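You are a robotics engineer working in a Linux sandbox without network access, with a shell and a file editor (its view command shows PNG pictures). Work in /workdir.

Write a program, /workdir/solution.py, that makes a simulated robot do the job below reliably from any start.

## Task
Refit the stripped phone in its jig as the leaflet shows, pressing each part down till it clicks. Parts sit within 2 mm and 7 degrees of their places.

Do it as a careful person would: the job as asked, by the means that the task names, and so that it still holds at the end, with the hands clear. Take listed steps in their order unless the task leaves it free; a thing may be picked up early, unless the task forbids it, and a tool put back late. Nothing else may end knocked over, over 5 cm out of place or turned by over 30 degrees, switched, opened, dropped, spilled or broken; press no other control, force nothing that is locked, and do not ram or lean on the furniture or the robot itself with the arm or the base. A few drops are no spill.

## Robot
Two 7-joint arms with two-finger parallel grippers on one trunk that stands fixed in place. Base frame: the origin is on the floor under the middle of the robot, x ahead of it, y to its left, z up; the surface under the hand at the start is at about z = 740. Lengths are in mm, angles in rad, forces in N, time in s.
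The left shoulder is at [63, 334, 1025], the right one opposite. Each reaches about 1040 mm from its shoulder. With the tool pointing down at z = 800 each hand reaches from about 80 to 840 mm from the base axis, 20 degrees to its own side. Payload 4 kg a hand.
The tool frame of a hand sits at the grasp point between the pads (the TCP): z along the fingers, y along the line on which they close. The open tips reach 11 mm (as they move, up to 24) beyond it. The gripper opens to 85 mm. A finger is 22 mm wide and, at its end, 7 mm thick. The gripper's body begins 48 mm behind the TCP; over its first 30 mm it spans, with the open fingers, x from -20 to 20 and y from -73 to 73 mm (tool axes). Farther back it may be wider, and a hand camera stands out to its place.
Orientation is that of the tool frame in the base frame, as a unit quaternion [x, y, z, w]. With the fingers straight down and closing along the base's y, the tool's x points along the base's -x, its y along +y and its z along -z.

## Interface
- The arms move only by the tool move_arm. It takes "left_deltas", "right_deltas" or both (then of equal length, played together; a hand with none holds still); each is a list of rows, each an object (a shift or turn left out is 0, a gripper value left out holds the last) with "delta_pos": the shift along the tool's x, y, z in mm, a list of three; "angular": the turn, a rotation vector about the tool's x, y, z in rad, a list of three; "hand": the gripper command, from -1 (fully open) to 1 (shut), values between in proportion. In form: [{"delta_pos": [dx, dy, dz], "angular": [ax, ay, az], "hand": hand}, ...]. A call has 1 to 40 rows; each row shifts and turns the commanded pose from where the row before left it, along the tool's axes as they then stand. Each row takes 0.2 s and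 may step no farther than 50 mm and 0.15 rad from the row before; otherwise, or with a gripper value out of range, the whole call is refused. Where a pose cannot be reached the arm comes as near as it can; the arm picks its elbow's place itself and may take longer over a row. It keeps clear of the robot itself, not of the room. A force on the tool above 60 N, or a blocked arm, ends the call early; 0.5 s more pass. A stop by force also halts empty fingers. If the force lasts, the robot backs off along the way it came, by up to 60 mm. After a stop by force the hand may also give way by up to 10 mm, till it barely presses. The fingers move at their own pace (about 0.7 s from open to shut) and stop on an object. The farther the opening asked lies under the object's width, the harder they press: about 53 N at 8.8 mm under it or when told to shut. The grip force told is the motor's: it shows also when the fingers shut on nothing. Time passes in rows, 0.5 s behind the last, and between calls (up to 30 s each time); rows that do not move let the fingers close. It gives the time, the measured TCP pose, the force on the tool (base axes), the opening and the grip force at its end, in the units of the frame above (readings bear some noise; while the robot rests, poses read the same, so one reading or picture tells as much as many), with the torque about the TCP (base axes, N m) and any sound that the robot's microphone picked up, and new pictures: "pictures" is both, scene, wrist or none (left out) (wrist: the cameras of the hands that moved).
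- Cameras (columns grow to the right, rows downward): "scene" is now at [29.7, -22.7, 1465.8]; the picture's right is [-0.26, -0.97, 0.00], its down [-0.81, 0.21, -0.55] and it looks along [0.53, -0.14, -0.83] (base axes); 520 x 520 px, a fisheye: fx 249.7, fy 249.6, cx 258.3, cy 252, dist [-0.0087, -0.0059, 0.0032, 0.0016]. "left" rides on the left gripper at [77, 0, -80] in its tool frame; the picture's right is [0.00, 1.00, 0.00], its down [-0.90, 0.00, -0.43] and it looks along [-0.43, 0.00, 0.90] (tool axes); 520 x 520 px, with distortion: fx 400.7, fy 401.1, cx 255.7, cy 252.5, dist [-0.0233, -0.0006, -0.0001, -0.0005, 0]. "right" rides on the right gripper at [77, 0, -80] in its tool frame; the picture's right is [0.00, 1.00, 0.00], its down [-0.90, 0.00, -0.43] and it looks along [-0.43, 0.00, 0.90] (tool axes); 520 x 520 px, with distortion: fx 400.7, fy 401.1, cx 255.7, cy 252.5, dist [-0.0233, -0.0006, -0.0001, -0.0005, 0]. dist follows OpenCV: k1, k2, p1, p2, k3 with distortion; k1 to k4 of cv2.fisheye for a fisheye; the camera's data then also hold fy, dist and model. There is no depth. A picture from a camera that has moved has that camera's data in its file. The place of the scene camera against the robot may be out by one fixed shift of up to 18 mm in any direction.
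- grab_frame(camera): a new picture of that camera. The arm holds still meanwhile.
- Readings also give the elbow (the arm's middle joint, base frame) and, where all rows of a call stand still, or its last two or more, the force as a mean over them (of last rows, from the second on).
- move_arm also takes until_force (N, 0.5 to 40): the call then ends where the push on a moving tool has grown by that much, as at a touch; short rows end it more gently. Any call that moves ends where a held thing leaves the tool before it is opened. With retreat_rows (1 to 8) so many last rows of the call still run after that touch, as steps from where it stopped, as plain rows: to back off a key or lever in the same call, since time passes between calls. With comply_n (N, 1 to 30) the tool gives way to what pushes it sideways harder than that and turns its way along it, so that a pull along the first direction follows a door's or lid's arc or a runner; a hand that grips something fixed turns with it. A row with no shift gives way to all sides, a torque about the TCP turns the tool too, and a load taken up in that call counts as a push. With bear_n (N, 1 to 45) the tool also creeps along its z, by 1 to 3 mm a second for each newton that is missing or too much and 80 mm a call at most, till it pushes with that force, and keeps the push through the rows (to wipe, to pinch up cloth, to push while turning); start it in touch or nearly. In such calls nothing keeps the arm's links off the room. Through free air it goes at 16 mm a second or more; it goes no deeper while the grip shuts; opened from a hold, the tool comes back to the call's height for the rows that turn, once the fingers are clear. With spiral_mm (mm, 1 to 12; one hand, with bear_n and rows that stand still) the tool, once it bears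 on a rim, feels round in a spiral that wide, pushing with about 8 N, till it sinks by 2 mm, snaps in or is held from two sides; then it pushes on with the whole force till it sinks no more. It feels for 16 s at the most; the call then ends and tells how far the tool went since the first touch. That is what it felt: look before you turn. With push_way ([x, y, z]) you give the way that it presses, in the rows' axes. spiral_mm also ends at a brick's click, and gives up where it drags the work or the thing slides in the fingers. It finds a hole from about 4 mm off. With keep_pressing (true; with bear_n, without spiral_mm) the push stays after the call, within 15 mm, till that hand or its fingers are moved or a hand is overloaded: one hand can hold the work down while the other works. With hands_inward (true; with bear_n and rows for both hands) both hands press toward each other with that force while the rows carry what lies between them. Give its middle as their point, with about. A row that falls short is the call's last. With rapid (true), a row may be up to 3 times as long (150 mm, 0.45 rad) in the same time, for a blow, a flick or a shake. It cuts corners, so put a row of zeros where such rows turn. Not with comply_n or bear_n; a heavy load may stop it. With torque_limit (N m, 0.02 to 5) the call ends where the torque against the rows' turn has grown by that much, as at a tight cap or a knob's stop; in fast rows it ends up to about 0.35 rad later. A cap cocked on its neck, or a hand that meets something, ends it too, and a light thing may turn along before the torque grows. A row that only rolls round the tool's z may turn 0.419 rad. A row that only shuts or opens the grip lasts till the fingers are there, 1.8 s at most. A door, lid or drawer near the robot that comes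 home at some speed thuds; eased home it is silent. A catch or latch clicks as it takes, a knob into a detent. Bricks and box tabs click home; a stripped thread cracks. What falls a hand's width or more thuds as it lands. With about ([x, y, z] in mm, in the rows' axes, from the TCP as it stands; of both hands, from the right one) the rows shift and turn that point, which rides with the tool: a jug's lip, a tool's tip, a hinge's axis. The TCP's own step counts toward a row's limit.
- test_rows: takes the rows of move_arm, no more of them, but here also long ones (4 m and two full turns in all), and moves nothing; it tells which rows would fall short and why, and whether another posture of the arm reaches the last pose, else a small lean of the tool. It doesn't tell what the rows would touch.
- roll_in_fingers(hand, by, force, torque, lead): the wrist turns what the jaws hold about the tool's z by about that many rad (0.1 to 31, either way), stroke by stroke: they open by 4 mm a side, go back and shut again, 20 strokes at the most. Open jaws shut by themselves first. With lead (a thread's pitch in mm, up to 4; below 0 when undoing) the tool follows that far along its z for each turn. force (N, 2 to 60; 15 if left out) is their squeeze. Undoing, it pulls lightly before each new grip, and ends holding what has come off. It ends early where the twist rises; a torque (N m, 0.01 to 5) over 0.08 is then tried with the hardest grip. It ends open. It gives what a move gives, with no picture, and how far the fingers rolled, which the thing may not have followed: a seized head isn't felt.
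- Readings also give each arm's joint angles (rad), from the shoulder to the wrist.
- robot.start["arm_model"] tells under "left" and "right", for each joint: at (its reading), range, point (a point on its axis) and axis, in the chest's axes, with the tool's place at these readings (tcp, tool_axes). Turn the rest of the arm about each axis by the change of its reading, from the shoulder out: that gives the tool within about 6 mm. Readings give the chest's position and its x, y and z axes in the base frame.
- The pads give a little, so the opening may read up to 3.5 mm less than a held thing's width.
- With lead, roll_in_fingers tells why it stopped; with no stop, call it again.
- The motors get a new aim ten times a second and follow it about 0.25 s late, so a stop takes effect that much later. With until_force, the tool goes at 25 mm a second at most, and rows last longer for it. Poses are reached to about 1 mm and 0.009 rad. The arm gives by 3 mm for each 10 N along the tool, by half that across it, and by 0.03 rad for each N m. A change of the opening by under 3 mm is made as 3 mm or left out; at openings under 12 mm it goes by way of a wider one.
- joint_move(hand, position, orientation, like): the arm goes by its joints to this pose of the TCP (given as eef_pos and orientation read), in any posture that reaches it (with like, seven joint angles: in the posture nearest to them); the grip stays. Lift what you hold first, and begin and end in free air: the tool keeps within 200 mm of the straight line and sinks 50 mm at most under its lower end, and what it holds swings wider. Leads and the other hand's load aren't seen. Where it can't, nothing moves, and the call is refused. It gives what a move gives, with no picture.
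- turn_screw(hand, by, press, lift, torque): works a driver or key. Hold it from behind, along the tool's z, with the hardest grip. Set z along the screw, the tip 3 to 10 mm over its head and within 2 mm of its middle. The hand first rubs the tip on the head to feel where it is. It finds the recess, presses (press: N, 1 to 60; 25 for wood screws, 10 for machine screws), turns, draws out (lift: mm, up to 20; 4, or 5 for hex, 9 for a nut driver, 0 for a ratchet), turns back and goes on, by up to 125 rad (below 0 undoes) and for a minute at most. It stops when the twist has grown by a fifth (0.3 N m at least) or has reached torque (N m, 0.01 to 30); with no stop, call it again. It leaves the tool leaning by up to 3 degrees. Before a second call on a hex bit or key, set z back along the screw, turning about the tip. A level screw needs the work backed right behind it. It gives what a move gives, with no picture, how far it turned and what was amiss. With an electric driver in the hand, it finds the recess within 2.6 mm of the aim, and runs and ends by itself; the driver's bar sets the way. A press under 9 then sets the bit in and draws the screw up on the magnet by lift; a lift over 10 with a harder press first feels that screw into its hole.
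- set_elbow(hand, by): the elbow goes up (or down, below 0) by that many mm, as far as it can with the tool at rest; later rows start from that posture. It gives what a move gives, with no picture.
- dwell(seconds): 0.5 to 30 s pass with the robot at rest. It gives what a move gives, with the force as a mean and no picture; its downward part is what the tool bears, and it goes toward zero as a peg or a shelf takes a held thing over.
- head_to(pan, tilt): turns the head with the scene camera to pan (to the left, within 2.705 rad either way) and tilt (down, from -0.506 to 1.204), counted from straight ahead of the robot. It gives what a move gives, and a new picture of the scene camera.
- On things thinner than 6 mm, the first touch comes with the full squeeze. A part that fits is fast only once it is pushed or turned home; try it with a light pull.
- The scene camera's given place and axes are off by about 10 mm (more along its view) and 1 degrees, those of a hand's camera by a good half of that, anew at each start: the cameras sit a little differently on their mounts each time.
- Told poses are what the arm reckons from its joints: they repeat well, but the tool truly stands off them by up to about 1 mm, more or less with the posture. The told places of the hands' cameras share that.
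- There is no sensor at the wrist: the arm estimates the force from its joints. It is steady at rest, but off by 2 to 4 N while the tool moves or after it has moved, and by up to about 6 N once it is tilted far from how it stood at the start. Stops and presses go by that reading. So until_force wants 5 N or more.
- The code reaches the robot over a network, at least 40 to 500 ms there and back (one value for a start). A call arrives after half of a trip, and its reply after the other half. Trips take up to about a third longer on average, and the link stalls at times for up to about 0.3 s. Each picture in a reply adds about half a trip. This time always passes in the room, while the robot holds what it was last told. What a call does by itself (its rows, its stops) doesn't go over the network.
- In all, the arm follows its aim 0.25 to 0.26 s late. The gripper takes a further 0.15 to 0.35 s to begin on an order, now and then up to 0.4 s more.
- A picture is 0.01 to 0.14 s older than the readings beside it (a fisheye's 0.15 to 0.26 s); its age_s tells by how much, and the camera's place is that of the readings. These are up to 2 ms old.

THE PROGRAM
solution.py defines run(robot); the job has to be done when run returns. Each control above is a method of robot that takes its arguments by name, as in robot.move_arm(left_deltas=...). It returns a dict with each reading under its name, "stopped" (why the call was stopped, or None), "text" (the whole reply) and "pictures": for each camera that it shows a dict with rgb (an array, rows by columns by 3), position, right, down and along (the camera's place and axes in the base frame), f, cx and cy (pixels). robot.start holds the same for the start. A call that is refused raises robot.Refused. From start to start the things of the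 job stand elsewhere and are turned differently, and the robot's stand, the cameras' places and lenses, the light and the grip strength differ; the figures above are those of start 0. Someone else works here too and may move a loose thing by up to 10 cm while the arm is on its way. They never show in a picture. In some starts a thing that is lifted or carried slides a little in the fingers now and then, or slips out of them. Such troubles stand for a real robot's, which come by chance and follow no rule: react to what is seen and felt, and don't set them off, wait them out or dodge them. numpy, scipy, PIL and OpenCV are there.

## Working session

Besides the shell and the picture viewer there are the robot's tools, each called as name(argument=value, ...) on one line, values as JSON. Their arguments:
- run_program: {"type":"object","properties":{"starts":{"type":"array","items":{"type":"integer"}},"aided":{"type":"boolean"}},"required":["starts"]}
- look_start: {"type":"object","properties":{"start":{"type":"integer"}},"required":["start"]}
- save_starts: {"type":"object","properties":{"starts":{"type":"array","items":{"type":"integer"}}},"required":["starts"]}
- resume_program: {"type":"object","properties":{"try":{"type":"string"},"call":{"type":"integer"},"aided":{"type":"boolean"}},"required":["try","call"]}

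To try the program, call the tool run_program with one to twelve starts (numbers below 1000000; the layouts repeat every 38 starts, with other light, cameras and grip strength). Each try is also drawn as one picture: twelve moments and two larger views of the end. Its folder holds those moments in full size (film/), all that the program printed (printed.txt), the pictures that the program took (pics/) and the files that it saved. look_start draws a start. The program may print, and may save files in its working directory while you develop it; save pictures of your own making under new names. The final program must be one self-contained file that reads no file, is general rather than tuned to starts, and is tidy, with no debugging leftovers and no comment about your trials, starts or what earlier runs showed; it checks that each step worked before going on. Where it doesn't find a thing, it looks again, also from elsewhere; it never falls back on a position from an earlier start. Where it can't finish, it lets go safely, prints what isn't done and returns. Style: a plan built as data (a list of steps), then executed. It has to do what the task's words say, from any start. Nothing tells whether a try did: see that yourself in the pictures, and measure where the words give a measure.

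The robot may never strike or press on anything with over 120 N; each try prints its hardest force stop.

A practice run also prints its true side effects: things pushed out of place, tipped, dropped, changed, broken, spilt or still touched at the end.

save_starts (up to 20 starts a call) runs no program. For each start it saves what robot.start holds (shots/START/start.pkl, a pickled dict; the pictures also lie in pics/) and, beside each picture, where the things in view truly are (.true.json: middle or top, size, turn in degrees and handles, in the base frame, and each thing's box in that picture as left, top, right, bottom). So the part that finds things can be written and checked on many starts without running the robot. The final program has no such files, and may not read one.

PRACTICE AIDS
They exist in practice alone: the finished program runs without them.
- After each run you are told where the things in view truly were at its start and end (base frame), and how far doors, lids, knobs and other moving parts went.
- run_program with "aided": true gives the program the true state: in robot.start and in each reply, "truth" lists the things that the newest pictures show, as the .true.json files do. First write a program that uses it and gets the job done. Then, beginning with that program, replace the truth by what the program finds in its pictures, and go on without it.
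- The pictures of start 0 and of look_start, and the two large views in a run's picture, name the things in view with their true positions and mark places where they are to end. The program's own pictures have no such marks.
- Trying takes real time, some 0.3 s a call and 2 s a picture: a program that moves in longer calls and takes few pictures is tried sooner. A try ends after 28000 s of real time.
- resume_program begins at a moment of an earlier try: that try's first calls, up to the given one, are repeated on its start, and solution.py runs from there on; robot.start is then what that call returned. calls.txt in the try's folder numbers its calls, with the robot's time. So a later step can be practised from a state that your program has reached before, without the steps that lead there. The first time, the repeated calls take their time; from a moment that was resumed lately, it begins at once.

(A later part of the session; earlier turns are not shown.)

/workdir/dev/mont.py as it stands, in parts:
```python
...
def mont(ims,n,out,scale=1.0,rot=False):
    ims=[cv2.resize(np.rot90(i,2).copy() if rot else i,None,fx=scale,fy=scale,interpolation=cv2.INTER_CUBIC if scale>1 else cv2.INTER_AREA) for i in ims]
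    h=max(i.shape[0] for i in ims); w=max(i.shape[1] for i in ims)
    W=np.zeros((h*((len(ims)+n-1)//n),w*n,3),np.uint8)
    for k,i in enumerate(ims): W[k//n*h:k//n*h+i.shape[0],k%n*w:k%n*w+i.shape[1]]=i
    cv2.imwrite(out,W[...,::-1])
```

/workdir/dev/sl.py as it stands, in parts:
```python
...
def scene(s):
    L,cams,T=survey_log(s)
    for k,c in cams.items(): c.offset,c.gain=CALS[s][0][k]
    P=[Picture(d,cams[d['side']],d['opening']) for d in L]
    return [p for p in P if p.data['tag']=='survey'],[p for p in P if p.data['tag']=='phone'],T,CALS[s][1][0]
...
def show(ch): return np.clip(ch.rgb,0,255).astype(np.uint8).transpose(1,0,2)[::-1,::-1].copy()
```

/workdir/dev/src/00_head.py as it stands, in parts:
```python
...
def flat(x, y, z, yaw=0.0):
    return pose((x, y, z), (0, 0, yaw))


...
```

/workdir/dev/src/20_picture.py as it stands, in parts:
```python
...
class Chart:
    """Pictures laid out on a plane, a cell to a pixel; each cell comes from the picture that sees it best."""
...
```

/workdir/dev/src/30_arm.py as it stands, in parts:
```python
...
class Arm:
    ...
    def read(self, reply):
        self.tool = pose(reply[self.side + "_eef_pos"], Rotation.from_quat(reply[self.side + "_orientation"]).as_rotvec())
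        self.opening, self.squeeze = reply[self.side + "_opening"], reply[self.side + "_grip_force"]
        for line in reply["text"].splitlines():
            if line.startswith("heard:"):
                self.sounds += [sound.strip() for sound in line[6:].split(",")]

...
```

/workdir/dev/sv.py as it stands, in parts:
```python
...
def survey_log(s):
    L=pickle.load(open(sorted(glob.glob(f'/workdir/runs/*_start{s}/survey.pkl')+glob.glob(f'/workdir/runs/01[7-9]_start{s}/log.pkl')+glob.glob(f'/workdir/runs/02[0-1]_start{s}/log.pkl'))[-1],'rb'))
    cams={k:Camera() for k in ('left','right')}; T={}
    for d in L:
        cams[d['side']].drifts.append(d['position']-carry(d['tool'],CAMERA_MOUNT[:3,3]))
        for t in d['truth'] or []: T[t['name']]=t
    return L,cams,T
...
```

```bash
cd /workdir/dev; cat lib.py sv.py sl.py t_cal.py t_parts.py t_ver.py; cat e7.py | head -150
```

```text
import glob,pickle,sys
sys.path.insert(0,'/workdir/dev')
from mont import mont
for _f in sorted(glob.glob('/workdir/dev/src/*.py')): exec(compile(open(_f).read(),_f,'exec'))
np.set_printoptions(precision=2,suppress=True,linewidth=200)
def ortho(pic,frame,w,h,s,z=0):
    u=(np.arange(int(w*s))+.5)/s-w/2; v=h/2-(np.arange(int(h*s))+.5)/s
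    X=np.stack([*np.meshgrid(u,v),np.full((len(v),len(u)),z)],-1)
    m=pic.pixels(carry(inverse(pic.frame)@frame,X)).astype(np.float32)
    return cv2.remap(pic.data['rgb'],m,None,cv2.INTER_CUBIC)
def ticks(o,w,h,S,st=5):
    o=o.copy()
    for u in range(-200,200,st):
        x=int((u+w/2)*S); y=int((h/2-u)*S)
        if 0<=x<o.shape[1]: cv2.line(o,(x,0),(x,6),(0,255,255),1); cv2.putText(o,str(u),(x-8,17),0,.35,(0,255,255))
        if 0<=y<o.shape[0]: cv2.line(o,(0,y),(6,y),(0,255,255),1); cv2.putText(o,str(u),(8,y+4),0,.35,(0,255,255))
    return o
def overlay(pic,shape,seen,half=60,S=4,gamma=.8,dots=True):
    P=shape.edges[0]; c=pic.pixels(carry(seen,P.mean(0)))
    M=np.array([[S,0,S*(half-c[0])],[0,S,S*(half-c[1])]],float)
    im=cv2.warpAffine(((pic.data['rgb']/255.)**gamma*255).astype(np.uint8),M,(int(2*half*S),)*2,flags=cv2.INTER_CUBIC)
    if dots:
        pts,n,t,w,st=find_edges(pic,shape,seen,1.5); u=pic.pixels(carry(seen,pts)); r=abs((u*n).sum(1)-t)
        for q,a,b in zip(u,r,st): cv2.circle(im,tuple(np.round((q-c+half)*S).astype(int)),1,(0,255,0) if a<.7 and b>.4 else (255,0,255),-1)
    return im
def matgain(raws):
    px=np.concatenate([p['rgb'][::4,::4].reshape(-1,3) for p in raws]).astype(float)
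    t=tones(px); k=(t[:,1]<-0.12)&(t[:,1]>-0.5)&(t[:,2]<0.05)&(px[:,1]>60)
    return np.float32(COLOURS['mat'][0]/np.median(px[k],0))
exec(open('/workdir/dev/lib.py').read())
def survey_log(s):
    L=pickle.load(open(sorted(glob.glob(f'/workdir/runs/*_start{s}/survey.pkl')+glob.glob(f'/workdir/runs/01[7-9]_start{s}/log.pkl')+glob.glob(f'/workdir/runs/02[0-1]_start{s}/log.pkl'))[-1],'rb'))
    cams={k:Camera() for k in ('left','right')}; T={}
    for d in L:
        cams[d['side']].drifts.append(d['position']-carry(d['tool'],CAMERA_MOUNT[:3,3]))
        for t in d['truth'] or []: T[t['name']]=t
    return L,cams,T
if __name__=='__main__':
    L,cams,T=survey_log(int(sys.argv[1]))
    mont([d['rgb'] for d in L],6,'pics/a.png',.62)
exec(open('/workdir/dev/sv.py').read().split("if __name__")[0])
import time
CALS=pickle.load(open('/workdir/dev/cals.pkl','rb'))
SH={'large camera':LARGE_CAMERA,'small camera':SMALL_CAMERA,'earpiece':EARPIECE,'camera clamp':CLAMP,'main board':MAIN_BOARD,'plug guard':PLUG_GUARD,'buzzer motor':BUZZER,'charging board':CHARGING_BOARD,'speaker box':SPEAKER,'flat battery pack':BATTERY,'ribbon link':RIBBON,'grey module board':GREY_BOARD,'beige module board':BEIGE_BOARD}
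def scene(s):
    L,cams,T=survey_log(s)
    for k,c in cams.items(): c.offset,c.gain=CALS[s][0][k]
    P=[Picture(d,cams[d['side']],d['opening']) for d in L]
    return [p for p in P if p.data['tag']=='survey'],[p for p in P if p.data['tag']=='phone'],T,CALS[s][1][0]
def tpose(t): return flat(*t['centre'][:2],t['foot_top_z'][0],math.radians(t['yaw']))
def show(ch): return np.clip(ch.rgb,0,255).astype(np.uint8).transpose(1,0,2)[::-1,::-1].copy()
exec(open('/workdir/dev/sv.py').read().split("if __name__")[0])
import time
def calibrated(s,verbose=False):
    L,cams,T=survey_log(s); W={};C={};H={}
    for k,cam in cams.items():
        W[k]=[Picture(d,cam,d['opening']) for d in L if d['side']==k and d['tag']=='survey']; C[k]=[Picture(d,cam,d['opening']) for d in L if d['side']==k and d['tag']=='phone']
        balance(cam,W[k]); H[k]=find_fingers(cam,W[k])
    allw=W['left']+W['right']
    f=Chart(allw,flat(630,0,760),(500,700),3.0).spot(PHONE,2); ph=f[0][1]; out=[]
    for k,cam in cams.items():
        p,m=calibrate(H[k],C[k],ph); out.append(p); e=p[:3,3]-[*T['stripped phone']['centre'][:2],760]
        if verbose or m<.68 or norm(e)>1.6: print(s,k[0],'spot',np.array([f[0][0],f[1][0]]),'off',cam.offset[:3,3],(turn_of(cam.offset)*1e3).round(0),'err',e,(turn_of(p@flat(0,0,0,PI/2))*1e3).round(0),round(m,2))
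    return W,C,cams,out,T
if __name__=='__main__':
    D={};E=[]
    for s in range(38):
        t=time.time(); W,C,cams,ph,T=calibrated(s); D[s]=({k:(c.offset,c.gain) for k,c in cams.items()},ph)
        E+=[np.r_[p[:3,3]-[*T['stripped phone']['centre'][:2],760],turn_of(p@flat(0,0,0,PI/2))*1e3] for p in ph]
    E=np.array(E); print(np.median(E,0),E.std(0),abs(E).max(0),time.time()-t); pickle.dump(D,open('dev/cals.pkl','wb'))
    O=np.array([np.r_[o[:3,3],turn_of(o)*1e3] for d,_ in D.values() for o,g in d.values()]); print(O.mean(0),O.std(0),abs(O).max(0))
exec(open('/workdir/dev/sl.py').read())
PARTS=[n for n in SH if 'module' not in n]
def cands(s):
    W,C,T,ph=scene(s); leaf=tpose(T['refit leaflet'])@pose((0,-96.5,0))@LEAFLET_SLANT
    def cover(p,pts): M=inverse(leaf)@p.frame; return LEAFLET.solids.hide(carry(M,pts),M[:3,3],0)
    out={n:[] for n in PARTS}
    for i,p in enumerate(W):
        c=p.frame[:3,3]+p.frame[:3,2]*(750-p.frame[2,3])/p.frame[2,2]; ch={cell:Chart([p],flat(c[0]+20,c[1],750),(380,360),cell,cover) for cell in (1.0,2.0)}
        for n in PARTS:
            S=SH[n]
            for sc,f in ch[1.0 if S.size.max()<25 else 2.0].spot(S,2): out[n].append((sc,f,i))
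    return out,T
if __name__=='__main__':
    from multiprocessing import Pool
    cv2.setNumThreads(1); t0=time.time(); ss=[int(a) for a in sys.argv[1:]] or range(38)
    R=dict(zip(ss,Pool(2).map(cands,ss))); pickle.dump(R,open('dev/cands.pkl','wb')); print(time.time()-t0)
    for n in PARTS:
        good=[];bad=[]
        for s,(o,T) in R.items():
            d=[(sc,norm(f[:2,3]-T[n]['centre'][:2]),f) for sc,f,i in o[n]]
            good.append((round(max([a for a,b,f in d if b<9]+[0]),2),s)); w=max([x for x in d if x[1]>25],key=lambda x:x[0])
            near=min(T,key=lambda k:norm(w[2][:2,3]-T[k]['centre'][:2])); bad.append((round(w[0],2),s,near[:5]))
        print(n,'good',sorted(good)[:5],'med',sorted(good)[len(good)//2][0],'bad',sorted(bad)[-4:])
exec(open('/workdir/dev/sl.py').read())
PARTS=[n for n in SH if 'module' not in n]
R=pickle.load(open('dev/cands.pkl','rb'))
@lru_cache(maxsize=None)
def faces(S):
    g=S.low+S.size*np.mgrid[0.0125:1:0.025,0.0125:1:0.025].reshape(2,-1).T; i,h=S.top(g)
    same=np.all([S.top(g+d)[0]==i for d in ((.55,0),(-.55,0),(0,.55),(0,-.55))],0)&(i>=0)
    return np.c_[g,h][same],np.array([S.pieces[j].colour for j in i[same]])
def colours(p,S,seen):
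    X,c=faces(S); Xc=carry(seen,X); px=p.pixels(Xc); ok=~p.behind_hand(Xc,1)&p.within(px,2)&~S.solids.hide(X,inverse(seen)[:3,3],-.1); v=sample(p.image,px)
    return {k:v[ok&(c==k)] for k in S.colours if (ok&(c==k)).sum()>3},ok.mean()
def work(s):
    W,C,T,ph=scene(s); o=R[s][0]; out=[]
    for n in PARTS:
        S=SH[n]
        for sc,f,i in sorted(o[n],key=lambda x:-x[0])[:8]:
            p=W[i]; s0=inverse(p.frame)@f; ray=inverse(s0)[:3,3]; ray=ray/ray[2]
            g=lambda v:s0@pose(v[:3]*[1,1,0]+ray*v[2],(0,0,v[3]))
            v,m=adjust([(p,S)],lambda v:[g(v)],[1.5,1.5,5,.1],(4,3,2,1.5)); c,vis=colours(p,S,g(v))
            out.append((s,n,sc,m[0],c,vis,norm(f[:2,3]-T[n]['centre'][:2]),T[n]['tilt'],p.frame@g(v),i))
    return out
if __name__=='__main__':
    from multiprocessing import Pool
    cv2.setNumThreads(1); V=sum(Pool(2).map(work,range(38)),[]); pickle.dump(V,open('dev/ver.pkl','wb'))
    for n in PARTS:
        G=[v for v in V if v[1]==n and v[6]<9 and v[5]>.9 and v[7]<5]; B=[v for v in V if v[1]==n and v[6]>25]
        print(n,len(G),'share good',np.percentile([v[3] for v in G],[0,5,50]),'bad',np.percentile([v[3] for v in B],[50,95,100]))
        for k in SH[n].colours:
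            t=np.array([tones(np.median(v[4][k],0)) for v in G if k in v[4]])
            if len(t): print('    ',k,(np.exp(np.median(t,0)@np.linalg.inv(np.array([[1/3,1,0],[1/3,-1,-1],[1/3,0,1]])))-15).round(),'model',COLOURS[k],'sd',t.std(0),'range',np.percentile(t[:,0]-np.median(t[:,0]),[2,98]))
PI=math.pi
def tipd(w): return math.sqrt(57.5**2-(w/2-5.5)**2)-33
def heard(r): return [l for l in r['text'].split('\n') if 'heard' in l]
class X:
    def __init__(s,robot):
        s.log=[]; s.R=Arm(robot,'right',s.log); s.L=Arm(robot,'left',s.log); s.last=s.L
        s.T={t['name']:t for t in robot.start.get('truth') or []}; s.ph=np.array([626,45,760.])
    def upd(s,p):
        for t in p['truth'] or []: s.T[t['name']]=t
    def use(s,A):
        l=s.last
        if l is not A: l.go(l.aim[0]*[1,1,0]+[0,0,880]); l.go([400,-l.sg*380,950],pointing(1.57*-l.sg))
        s.last=A
    def fine(s,A,p):
        p=np.array(p,float)
        for i in range(4):
            A.go(p,step=8); A.play([{}]*2); e=A.pos-p
            A.aim=(A.aim[0]+0.7*e,A.aim[1])
            if abs(e).max()<0.45: break
            A.go(p+[0,0,4])
    def tell(s,A,n,tag):
        s.upd(A.snap(tag+' '+n)); t=s.T[n]; print(tag,n,t['centre'],t['yaw'],t['tilt'],t['foot_top_z']); return t
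    def push(s,A,xy,z0,Fs,tag):
        for F in Fs:
            r=A.go([*xy,z0-25],step=3,until_force=F); print(f'  {tag} F{F} z={A.pos[2]-z0:.1f}',A.pos[:2]-xy,heard(r))
            if heard(r): return True
    def press(s,A,n,u,v,yaw,Fs=(6,14,22,30)):
        xy=s.ph[:2]+[v,-u]; A.go(A.aim[0]*[1,1,0]+[0,0,812]); A.go([*xy,812],pointing(yaw),hand=1); s.fine(A,[*xy,798])
        ok=s.push(A,xy,784.2,Fs,'top'); A.go([*xy,812]); s.tell(A,n,'pressed'); return ok
    def fit(s,n,c,yaw,u,v,alu,w,th,Fs=(6,14,22),gx=0,spare=12,squeeze=9,hover=772):
        c=np.array(c,float); A=s.L if c[1]>0 else s.R; s.use(A)
        y0=math.radians(yaw)+alu*PI/2; tgt=s.ph+[v,-u,0]; y1=-PI/2+alu*PI/2
        off=gx*np.array([math.cos(math.radians(yaw)),math.sin(math.radians(yaw))])
        k=min((0,1),key=lambda k:max(abs(A.j7(c,pointing(y0+k*PI))),abs(A.j7(tgt,pointing(y1+k*PI)))))
        y0+=k*PI;y1+=k*PI; g=c[:2]+off; h=tgt[:2]+[0,-gx]
        A.go(A.aim[0]*[1,1,0]+[0,0,850]); A.go([*g,830],pointing(y0),hand=1-(w+spare)/42.5)
        z=c[2]+th+tipd(w)
        s.fine(A,[*g,z+15]); A.snap('pre '+n); s.fine(A,[*g,z]); z=A.pos[2]
        A.grip(max(0,w-squeeze)); A.play([{}]*2); print(n,'grip',A.r[A.side+'_opening'],A.r[A.side+'_grip_force'],'th',round(z-c[2]-tipd(w),1))
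        A.go([*g,840]); s.tell(A,n,'held')
        A.go([*h,840],pointing(y1)); zz=z-c[2]+760
        s.fine(A,[*h,zz+hover-760])
        t=s.tell(A,n,'over'); e=tgt[:2]-t['centre'][:2]
        if 0.9<abs(e).max()<4: h=h+e*0.7; A.go([*h,zz+hover-756]); s.fine(A,[*h,zz+hover-760]); s.tell(A,n,'over')
        ok=s.push(A,h,zz,Fs,'foot'); s.tell(A,n,'in')
        A.grip(w+6); A.go(A.aim[0]*[1,1,0]+[0,0,812]); s.tell(A,n,'done'); return A,ok
    def save(s): pickle.dump(s.log,open('log.pkl','wb'))
```

View /workdir/start0/pics/000_scene.png

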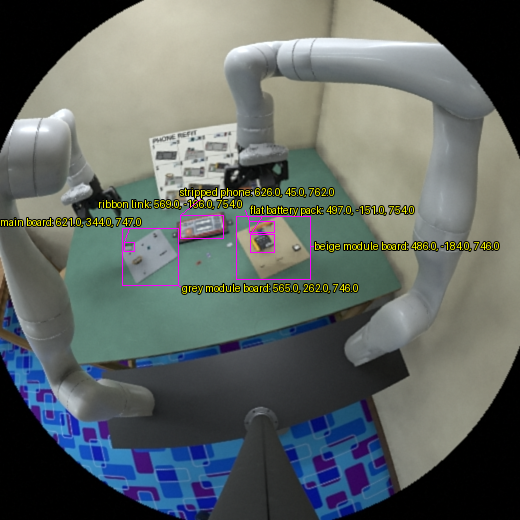

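```bash
cd /workdir; cat dev/e8.py | head -40; cat dev/lay.py | head -30; cat > dev/tmp.py <<'E'
exec(open('/workdir/dev/sl.py').read())
for s in range(38):
    L,c,T=survey_log(s); o=[]
    for n,k in (('small camera','S'),('earpiece','E'),('main board','M'),('plug guard','G'),('buzzer motor','Z'),('charging board','C')):
        t=T.get(n)
        if t is None: o.append(k+' ?'); continue
        o.append(f"{k}({t['centre'][0]:.0f},{t['centre'][1]:.0f},{t['foot_top_z'][0]-740:.0f}"+(f",t{t['tilt']:.0f}" if t['tilt']>2 else '')+')')
    g=T['grey module board'];b=T['beige module board'];l=T['refit leaflet'];p=T['stripped phone']
    print(s,' '.join(o),f"g({g['centre'][0]:.0f},{g['centre'][1]:.0f},{g['yaw']:.0f}) b({b['centre'][0]:.0f},{b['centre'][1]:.0f},{b['yaw']:.0f}) l({l['centre'][0]:.0f},{l['centre'][1]:.0f},{l['yaw']:.0f})")
E
python3 dev/tmp.py
```

```text
def run(robot):
    log=[]; A=Arm(robot,'right',log); rng=np.random.default_rng(0)
    A.home([400,-330,980],pointing(math.pi))
    def rec(tag):
        r=robot.grab_frame(camera='right'); p=r['pictures']['right']
        log.append(dict(tag=tag,aim=A.aim,tcp=A.pos,R=A.R,tcp2=r.get('right_eef_pos'),cam=p['position'],C=np.c_[p['right'],p['down'],p['along']],j=A.r['right_joint angles'],keys=list(r.keys())))
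    p=np.array([626,-60,830.]); R=pointing(-math.pi/2)
    A.go(p,R); A.play([{}]*2); rec('big')
    for i in range(10): p=p+[0.3,0,0]; A.go(p); A.play([{}]*2); rec('x.3')
    for i in range(8): p=p+[0,0,-0.3]; A.go(p); A.play([{}]*2); rec('z.3')
    for i in range(10): q=p+rng.normal(0,4,3); A.go(q); A.play([{}]*2); rec('r4')
    for i in range(10): q=p+rng.normal(0,20,3)+[0,0,20]; A.go(q,pointing(-math.pi/2+rng.normal(0,.4))); A.play([{}]*2); rec('r20')
    for i in range(6): q=p+rng.normal(0,20,3)+[0,0,20]; A.go(q,pointing(-math.pi/2+rng.normal(0,.4))); rec('nostill')
    pickle.dump(log,open('log.pkl','wb'))
import json,glob,sys
short={'large camera':'L','small camera':'S','earpiece':'E','camera clamp':'C','main board':'M','plug guard':'G','buzzer motor':'Z','charging board':'H','speaker box':'P','flat battery pack':'B','ribbon link':'R','stripped phone':'ph'}
def truth(s):
    T={}
    for f in glob.glob(f'/workdir/shots/{s%38}/pics/*.true.json'):
        for t in json.load(open(f))['things']: T[t['name']]=t
    return T
if __name__=='__main__':
    for s in map(int,sys.argv[1:]):
        T=truth(s); print(s,' '.join(f"{v}{int(T[k]['centre'][0])},{int(T[k]['centre'][1])},{int(T[k]['centre'][2])-740}"+(f"t{T[k]['tilt']}" if T[k]['tilt']>2 else '') for k,v in short.items() if k in T and v in 'SEMGZHph'))
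0 S(591,257,5) E(480,76,0) M(621,344,5) G(524,-41,0) Z(501,38,0) C(547,-162,5) g(565,262,-65) b(486,-184,-78) l(855,-17,-95)
1 S(627,152,7) E(710,5,0) M(509,432,0) G(630,456,0) Z(699,170,0) C(443,-100,0,t12) g(611,291,-90) b(537,-210,-93) l(872,132,-101)
2 S(566,284,5) E(670,287,5,t47) M(428,146,0) G(615,152,0) Z(743,-107,0) C(385,-181,0) g(608,286,-92) b(552,-245,-123) l(897,-64,-84)
3 S(638,137,0) E(542,51,0) M(437,254,0) G(873,341,0) Z(462,-60,0) C(696,146,0) g(672,278,-86) b(636,-239,-74) l(908,61,-97)
4 S(763,78,0) E(594,51,0) M(535,-38,0) G(889,329,0) Z(724,188,0) C(599,-131,0,t18) g(643,333,-84) b(604,-229,-73) l(905,-53,-91)
5 S(506,-8,0) E(645,385,0) M(826,236,0) G(474,-37,0) Z(638,114,0) C(464,-314,0,t15) g(656,243,-88) b(571,-264,-85) l(893,-40,-90)
6 S(599,218,5) E(664,288,0) M(495,131,0) G(488,-107,0) Z(740,-87,0) C(619,-306,5) g(637,153,-93) b(539,-298,-101) l(908,-3,-93)
7 S(721,132,0) E(510,306,0) M(476,33,0) G(718,37,0) Z(714,-87,0) C(868,-256,0) g(616,240,-90) b(587,-294,-121) l(889,11,-85)
8 S(590,453,0) E(635,287,5) M(713,121,0) G(532,-12,0) Z(711,-36,0) C(624,-155,5) g(547,266,-103) b(564,-218,-86) l(878,117,-86)
9 S(445,27,0) E(533,-3,0) M(522,388,0) G(555,191,0) Z(773,-16,0) C(702,-91,5) g(724,323,-70) b(641,-193,-64) l(907,-46,-93)
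10 S(722,147,0) E(561,347,0) M(467,233,5) G(439,31,0) Z(406,-199,0) C(514,-39,0) g(541,248,-91) b(659,-233,-87) l(895,0,-93)
11 S(505,30,0) E(494,218,5) M(474,-20,0) G(490,160,5) Z(709,15,0) C(707,-156,0) g(543,218,-113) b(666,-328,-89) l(898,-124,-88)
12 S(723,156,0) E(544,204,5) M(719,73,0) G(534,9,0) Z(697,-177,0) C(533,-288,5) g(549,273,-117) b(538,-261,-77) l(882,-104,-82)
13 S(594,425,0) E(898,315,0) M(553,111,0) G(709,389,0) Z(661,-285,5) C(667,-236,5) g(706,206,-102) b(590,-261,-83) l(939,-131,-85)
14 S(441,130,0) E(427,68,0) M(471,-18,0) G(799,315,0) Z(789,-242,0) C(484,-152,0,t14) g(616,240,-90) b(534,-249,-87) l(845,78,-93)
15 S(720,209,5) E(849,-115,0) M(732,253,0,t10) G(792,13,0) Z(658,-463,5) C(610,-384,5) g(640,181,-92) b(695,-378,-100) l(975,-138,-88)
16 S(643,60,0,t18) E(687,80,0) M(716,-78,0) G(513,-16,0) Z(565,75,0) C(482,-123,0) g(583,218,-86) b(543,-318,-102) l(866,17,-93)
17 S(570,175,5) E(485,208,5) M(528,293,0,t9) G(595,352,0) Z(773,-326,0,t29) C(624,-253,5) g(526,162,-122) b(663,-309,-84) l(934,-49,-90)
18 S(535,-131,0) E(684,357,0) M(481,-73,0) G(772,349,0) Z(581,-294,5) C(704,-88,0) g(627,170,-118) b(509,-284,-94) l(909,-73,-93)
19 S(388,235,0) E(709,20,0) M(568,175,0,t10) G(738,52,0) Z(649,-318,5) C(540,-145,5,t17) g(491,228,-120) b(608,-224,-93) l(900,-52,-94)
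20 S(855,333,0) E(510,224,0) M(867,258,0) G(462,366,0) Z(565,-80,5) C(559,-326,0) g(627,269,-86) b(521,-161,-99) l(853,-74,-70)
21 S(589,100,0) E(464,320,0) M(537,70,0) G(547,401,0) Z(609,-245,5) C(477,-56,0) g(682,340,-74) b(690,-159,-77) l(963,52,-87)
22 S(748,92,0) E(564,482,0) M(538,350,0) G(418,120,0) Z(516,71,0) C(725,21,0) g(672,286,-85) b(626,-216,-90) l(883,48,-91)
23 S(729,0,0) E(436,259,0) M(539,410,0) G(509,206,0) Z(737,-195,0,t180) C(616,-305,5) g(630,230,-89) b(601,-247,-105) l(906,102,-85)
24 S(476,244,0) E(614,397,0) M(735,364,0) G(562,160,5) Z(738,-143,0) C(731,-236,0) g(618,227,-85) b(523,-285,-106) l(897,70,-83)
25 S(711,45,0) E(517,198,0) M(630,292,5) G(499,120,0) Z(571,-316,5) C(514,-12,0) g(716,308,-94) b(588,-228,-97) l(845,-68,-92)
26 S(491,180,0) E(748,250,0) M(494,315,0,t10) G(559,363,5) Z(491,99,0) C(865,-128,0) g(584,375,-68) b(588,-192,-103) l(891,138,-91)
27 S(540,46,0) E(792,289,0) M(493,266,5) G(768,246,0) Z(534,159,0) C(419,-99,0) g(574,248,-119) b(495,-247,-88) l(868,-41,-98)
28 S(697,355,0) E(528,-51,0) M(438,270,5) G(496,18,0) Z(711,27,0) C(714,-180,0,t24) g(512,236,-102) b(619,-266,-83) l(869,35,-85)
29 S(640,402,0) E(734,-39,0) M(665,225,0,t14) G(824,321,0) Z(725,13,0) C(610,-254,5) g(581,206,-75) b(615,-226,-82) l(904,-27,-89)
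30 S(787,-87,0) E(727,135,0) M(891,287,0) G(559,-4,0) Z(555,49,0) C(654,-183,0,t15) g(620,274,-101) b(654,-283,-75) l(949,23,-86)
31 S(778,21,0) E(522,261,5) M(761,102,0) G(752,284,0) Z(751,-302,5) C(456,-202,0) g(602,265,-67) b(679,-294,-82) l(961,31,-91)
32 S(766,-45,0) E(585,202,5) M(902,205,0) G(523,64,0) Z(603,-316,5) C(596,-267,5) g(548,235,-115) b(610,-245,-86) l(892,-79,-90)
33 S(736,116,0) E(481,249,0) M(689,362,0) G(531,147,0) Z(750,45,0) C(463,-166,0) g(673,228,-86) b(698,-294,-76) l(913,98,-97)
34 S(750,97,0) E(638,323,5) M(454,70,0) G(661,349,5,t43) Z(484,-3,0) C(600,-334,0) g(627,321,-60) b(617,-169,-86) l(900,112,-91)
35 S(797,422,0) E(703,158,0) M(570,277,5) G(453,360,0) Z(494,18,0) C(566,-96,5) g(634,331,-87) b(667,-131,-92) l(904,97,-88)
36 S(579,146,0) E(709,81,0) M(421,62,0) G(537,52,0) Z(517,112,0) C(528,-57,0) g(605,272,-85) b(555,-278,-117) l(872,-1,-97)
37 S(748,430,0) E(742,171,0) M(485,325,0) G(468,-7,0) Z(690,-230,5) C(532,-60,0) g(605,299,-96) b(586,-251,-121) l(902,22,-90)
```

```bash
cd /workdir; cat > dev/tmp.py <<'E'
exec(open('/workdir/dev/sl.py').read())
cases=[(6,'large camera'),(18,'large camera'),(24,'large camera'),(34,'large camera'),(2,'earpiece'),(6,'earpiece'),(5,'camera clamp'),(11,'plug guard'),(22,'plug guard'),(24,'plug guard'),(26,'plug guard'),(34,'plug guard'),(13,'buzzer motor'),(19,'buzzer motor'),(23,'buzzer motor'),(17,'buzzer motor'),(0,'charging board'),(1,'charging board'),(6,'charging board'),(9,'charging board'),(13,'charging board'),(27,'charging board'),(8,'charging board'),(1,'small camera')]
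ims=[]
for s,n in cases:
    W,C,T,ph=scene(s); c=T[n]['centre']
    ch=Chart(W,flat(c[0],c[1],750),(90,90),0.4); im=show(ch); cv2.putText(im,f'{s} {n[:6]}',(2,12),0,.45,(255,255,0)); ims.append(im)
mont(ims,6,'pics/a.png',1)
E
python3 dev/tmp.py
```

```text
(no output)
```

View /workdir/pics/a.png

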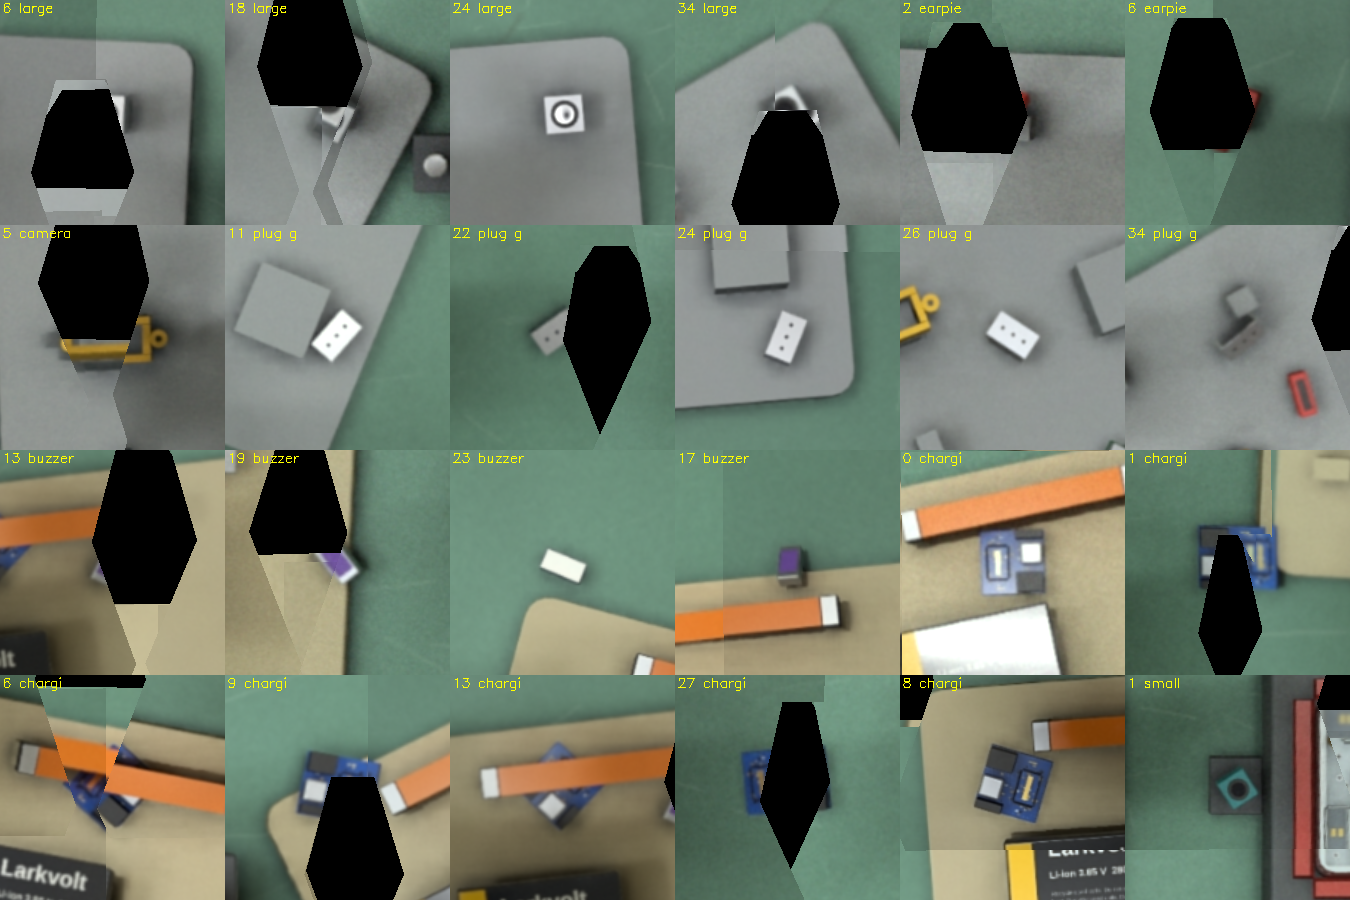

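```bash
cd /workdir
cat > dev/tmp.py <<'E'
exec(open('/workdir/dev/sl.py').read())
import collections
c=collections.defaultdict(list)
for s in range(38):
    L,_,T=survey_log(s); p=T['stripped phone']; c[(round(p['centre'][0]),round(p['centre'][1]),round(p['yaw']))].append(s)
print(dict(c)); print(T['main board']); print(T['refit leaflet'])
E
python3 dev/tmp.py; grep -h "stopped\|reach" runs/014_start25/printed.txt | head; sed -n 1,12p runs/014_start25/calls.txt | cut -c1-300; sed -n 1,80p dev/base.py
```

```text
{(626, 45, -90): [0, 1, 8, 9, 20, 22, 25, 34, 37], (626, -5, -90): [2, 7, 10, 12, 14, 19, 23, 24, 27, 28, 29, 36], (676, -5, -90): [3, 5, 13, 30, 31, 32, 33], (676, 45, -90): [4], (626, -55, -90): [6, 11, 16, 18], (726, -105, -90): [15], (676, -55, -90): [17], (676, 95, -90): [21], (626, 95, -90): [26, 35]}
{'name': 'main board', 'centre': [485.0, 325.0, 742.0], 'size': [36.0, 36.0, 4.0], 'yaw': -154.0, 'tilt': 0, 'foot_top_z': [740.0, 744.0]}
{'name': 'refit leaflet', 'centre': [902.0, 22.0, 873.0], 'size': [420.0, 193.0, 265.0], 'yaw': -90.0, 'tilt': 0, 'foot_top_z': [740.0, 1005.0]}
1 12.7 s joint_move
2 25.1 s joint_move
3 25.4 s grab_frame
4 25.7 s grab_frame
5 27.1 s move_arm
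6 31.4 s move_arm
7 32.6 s move_arm
8 34.5 s move_arm
9 34.7 s grab_frame
10 36.0 s move_arm
11 37.1 s move_arm
12 38.4 s move_arm
import math, pickle
import numpy as np, cv2
from scipy.spatial.transform import Rotation as Rot
def rot(v): return Rot.from_rotvec(np.array(v,float)).as_matrix()
def pointing(yaw, lean=(0,0)): return rot([lean[0],lean[1],0]) @ rot([0,0,yaw]) @ np.diag([-1.,1.,-1.])
def split(R):
    a=np.cross([0,0,-1.],R[:,2]); n=np.linalg.norm(a); lean=a/max(n,1e-9)*math.atan2(n,-R[2,2])
    Y=rot(-lean)@R; return math.atan2(-Y[1,0],-Y[0,0]),lean[:2]
class Arm:
    def __init__(s, robot, side, log):
        s.robot, s.side, s.log = robot, side, log
        s.sg=-1 if side=='left' else 1; s.r = robot.start; s.aim=(s.pos,s.R); s.sh=np.array([60,330 if side=='left' else -330,1025.])
    @property
    def pos(s): return np.array(s.r[s.side+'_eef_pos'], float)
    @property
    def R(s): return Rot.from_quat(s.r[s.side+'_orientation']).as_matrix()
    def j7(s,p,R):
        w=p-310*R[:,2]-s.sh; return (split(R)[0]-math.atan2(w[1],w[0]))%(2*math.pi)-math.pi
    def reach(s,p,R): return np.linalg.norm(p-310*R[:,2]-s.sh)
    def rows(s, pos, R, step=45., turn=0.14):
        p0,R0=s.aim; y0,l0=split(R0); y1,l1=split(R); pos=np.array(pos,float)
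        want=s.j7(pos,R)-s.sg*s.r[s.side+'_joint angles'][6]
        dy=y1-y0; dy+=2*math.pi*round((want-dy)/(2*math.pi))
        if abs((y1-y0+math.pi)%(2*math.pi)-math.pi)<0.05 and np.linalg.norm(pos-p0)<150: dy=(y1-y0+math.pi)%(2*math.pi)-math.pi
        n=max(1,math.ceil(np.linalg.norm(pos-p0)/step),math.ceil(math.hypot(dy,np.linalg.norm(l1-l0))/turn))
        out=[];pp,Rp=p0,R0
        for i in range(1,n+1):
            t=i/n; p=p0+(pos-p0)*t; Ri=pointing(y0+dy*t,l0+(l1-l0)*t)
            out.append(dict(delta_pos=(Rp.T@(p-pp)).tolist(),angular=Rot.from_matrix(Rp.T@Ri).as_rotvec().tolist())); pp,Rp=p,Ri
        s.aim=(pos,R); return out
    def play(s, rows, **kw):
        while rows:
            s.r = s.robot.move_arm(**{s.side+'_deltas': rows[:40]}, **kw); rows=rows[40:]
            if s.r['stopped'] or 'out of reach' in s.r['text']:
                s.aim=(s.pos,s.R); 
                if 'until_force' not in kw: print('STOP',s.r['stopped'],[l for l in s.r['text'].split('\n') if 'reach' in l])
                break
        return s.r
    def go(s, pos, R=None, step=45., turn=0.14, hand=None, **kw):
        rows=s.rows(pos, s.aim[1] if R is None else R, step, turn)
        if hand is not None: rows[0]['hand']=hand
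        return s.play(rows, **kw)
    def home(s,p,R):
        p=np.array(p,float); w=p-s.sh
        s.r=s.robot.joint_move(hand=s.side,position=p.tolist(),orientation=Rot.from_matrix(R).as_quat().tolist(),like=[s.sg*math.atan2(w[1],w[0]),0.3,0,1.7,0,1.2,s.sg*s.j7(p,R)])
        s.aim=(p,R); s.st('home'); print(s.r[s.side+'_joint angles'])
    def grip(s,w): return s.play([{'hand':float(np.clip(1-w/42.5,-1,1))}])
    def snap(s, tag=None):
        r = s.robot.grab_frame(camera=s.side)
        p = dict(r['pictures'][s.side]); p['tcp'] = s.pos; p['R'] = s.R; p['tag'] = tag; p['side']=s.side; p['truth']=r.get('truth'); p['opening']=s.r[s.side+'_opening']
        s.log.append(p)
        return p
    def look(s, target, dist, R, tag=None, **kw):
        cam = np.array([77., 0, -80]); al = np.array([-0.43, 0, 0.903])
        pos = np.array(target, float) - R @ (cam + al*dist)
        if s.reach(pos,R)>728 or abs(s.j7(pos,R))>2.75: print('skip',tag); return
        rows=s.rows(pos,R); s.play(rows+[{}]*2)
        return s.snap(tag)
    def st(A,tag):
        r=A.r;s=A.side
        print(tag,A.pos,'err',(A.pos-A.aim[0]).round(1),(Rot.from_matrix(A.R@A.aim[1].T).as_rotvec()*1000).round(0),'e',r[s+'_elbow'],'j7',r[s+'_joint angles'][6],'F',r[s+'_contact_force'],'op',r[s+'_opening'],r[s+'_grip_force'],'t',r['time'],(r['stopped'] or '')[:150],[l for l in r['text'].split('\n') if ('sound' in l or 'click' in l or 'heard' in l)])
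```

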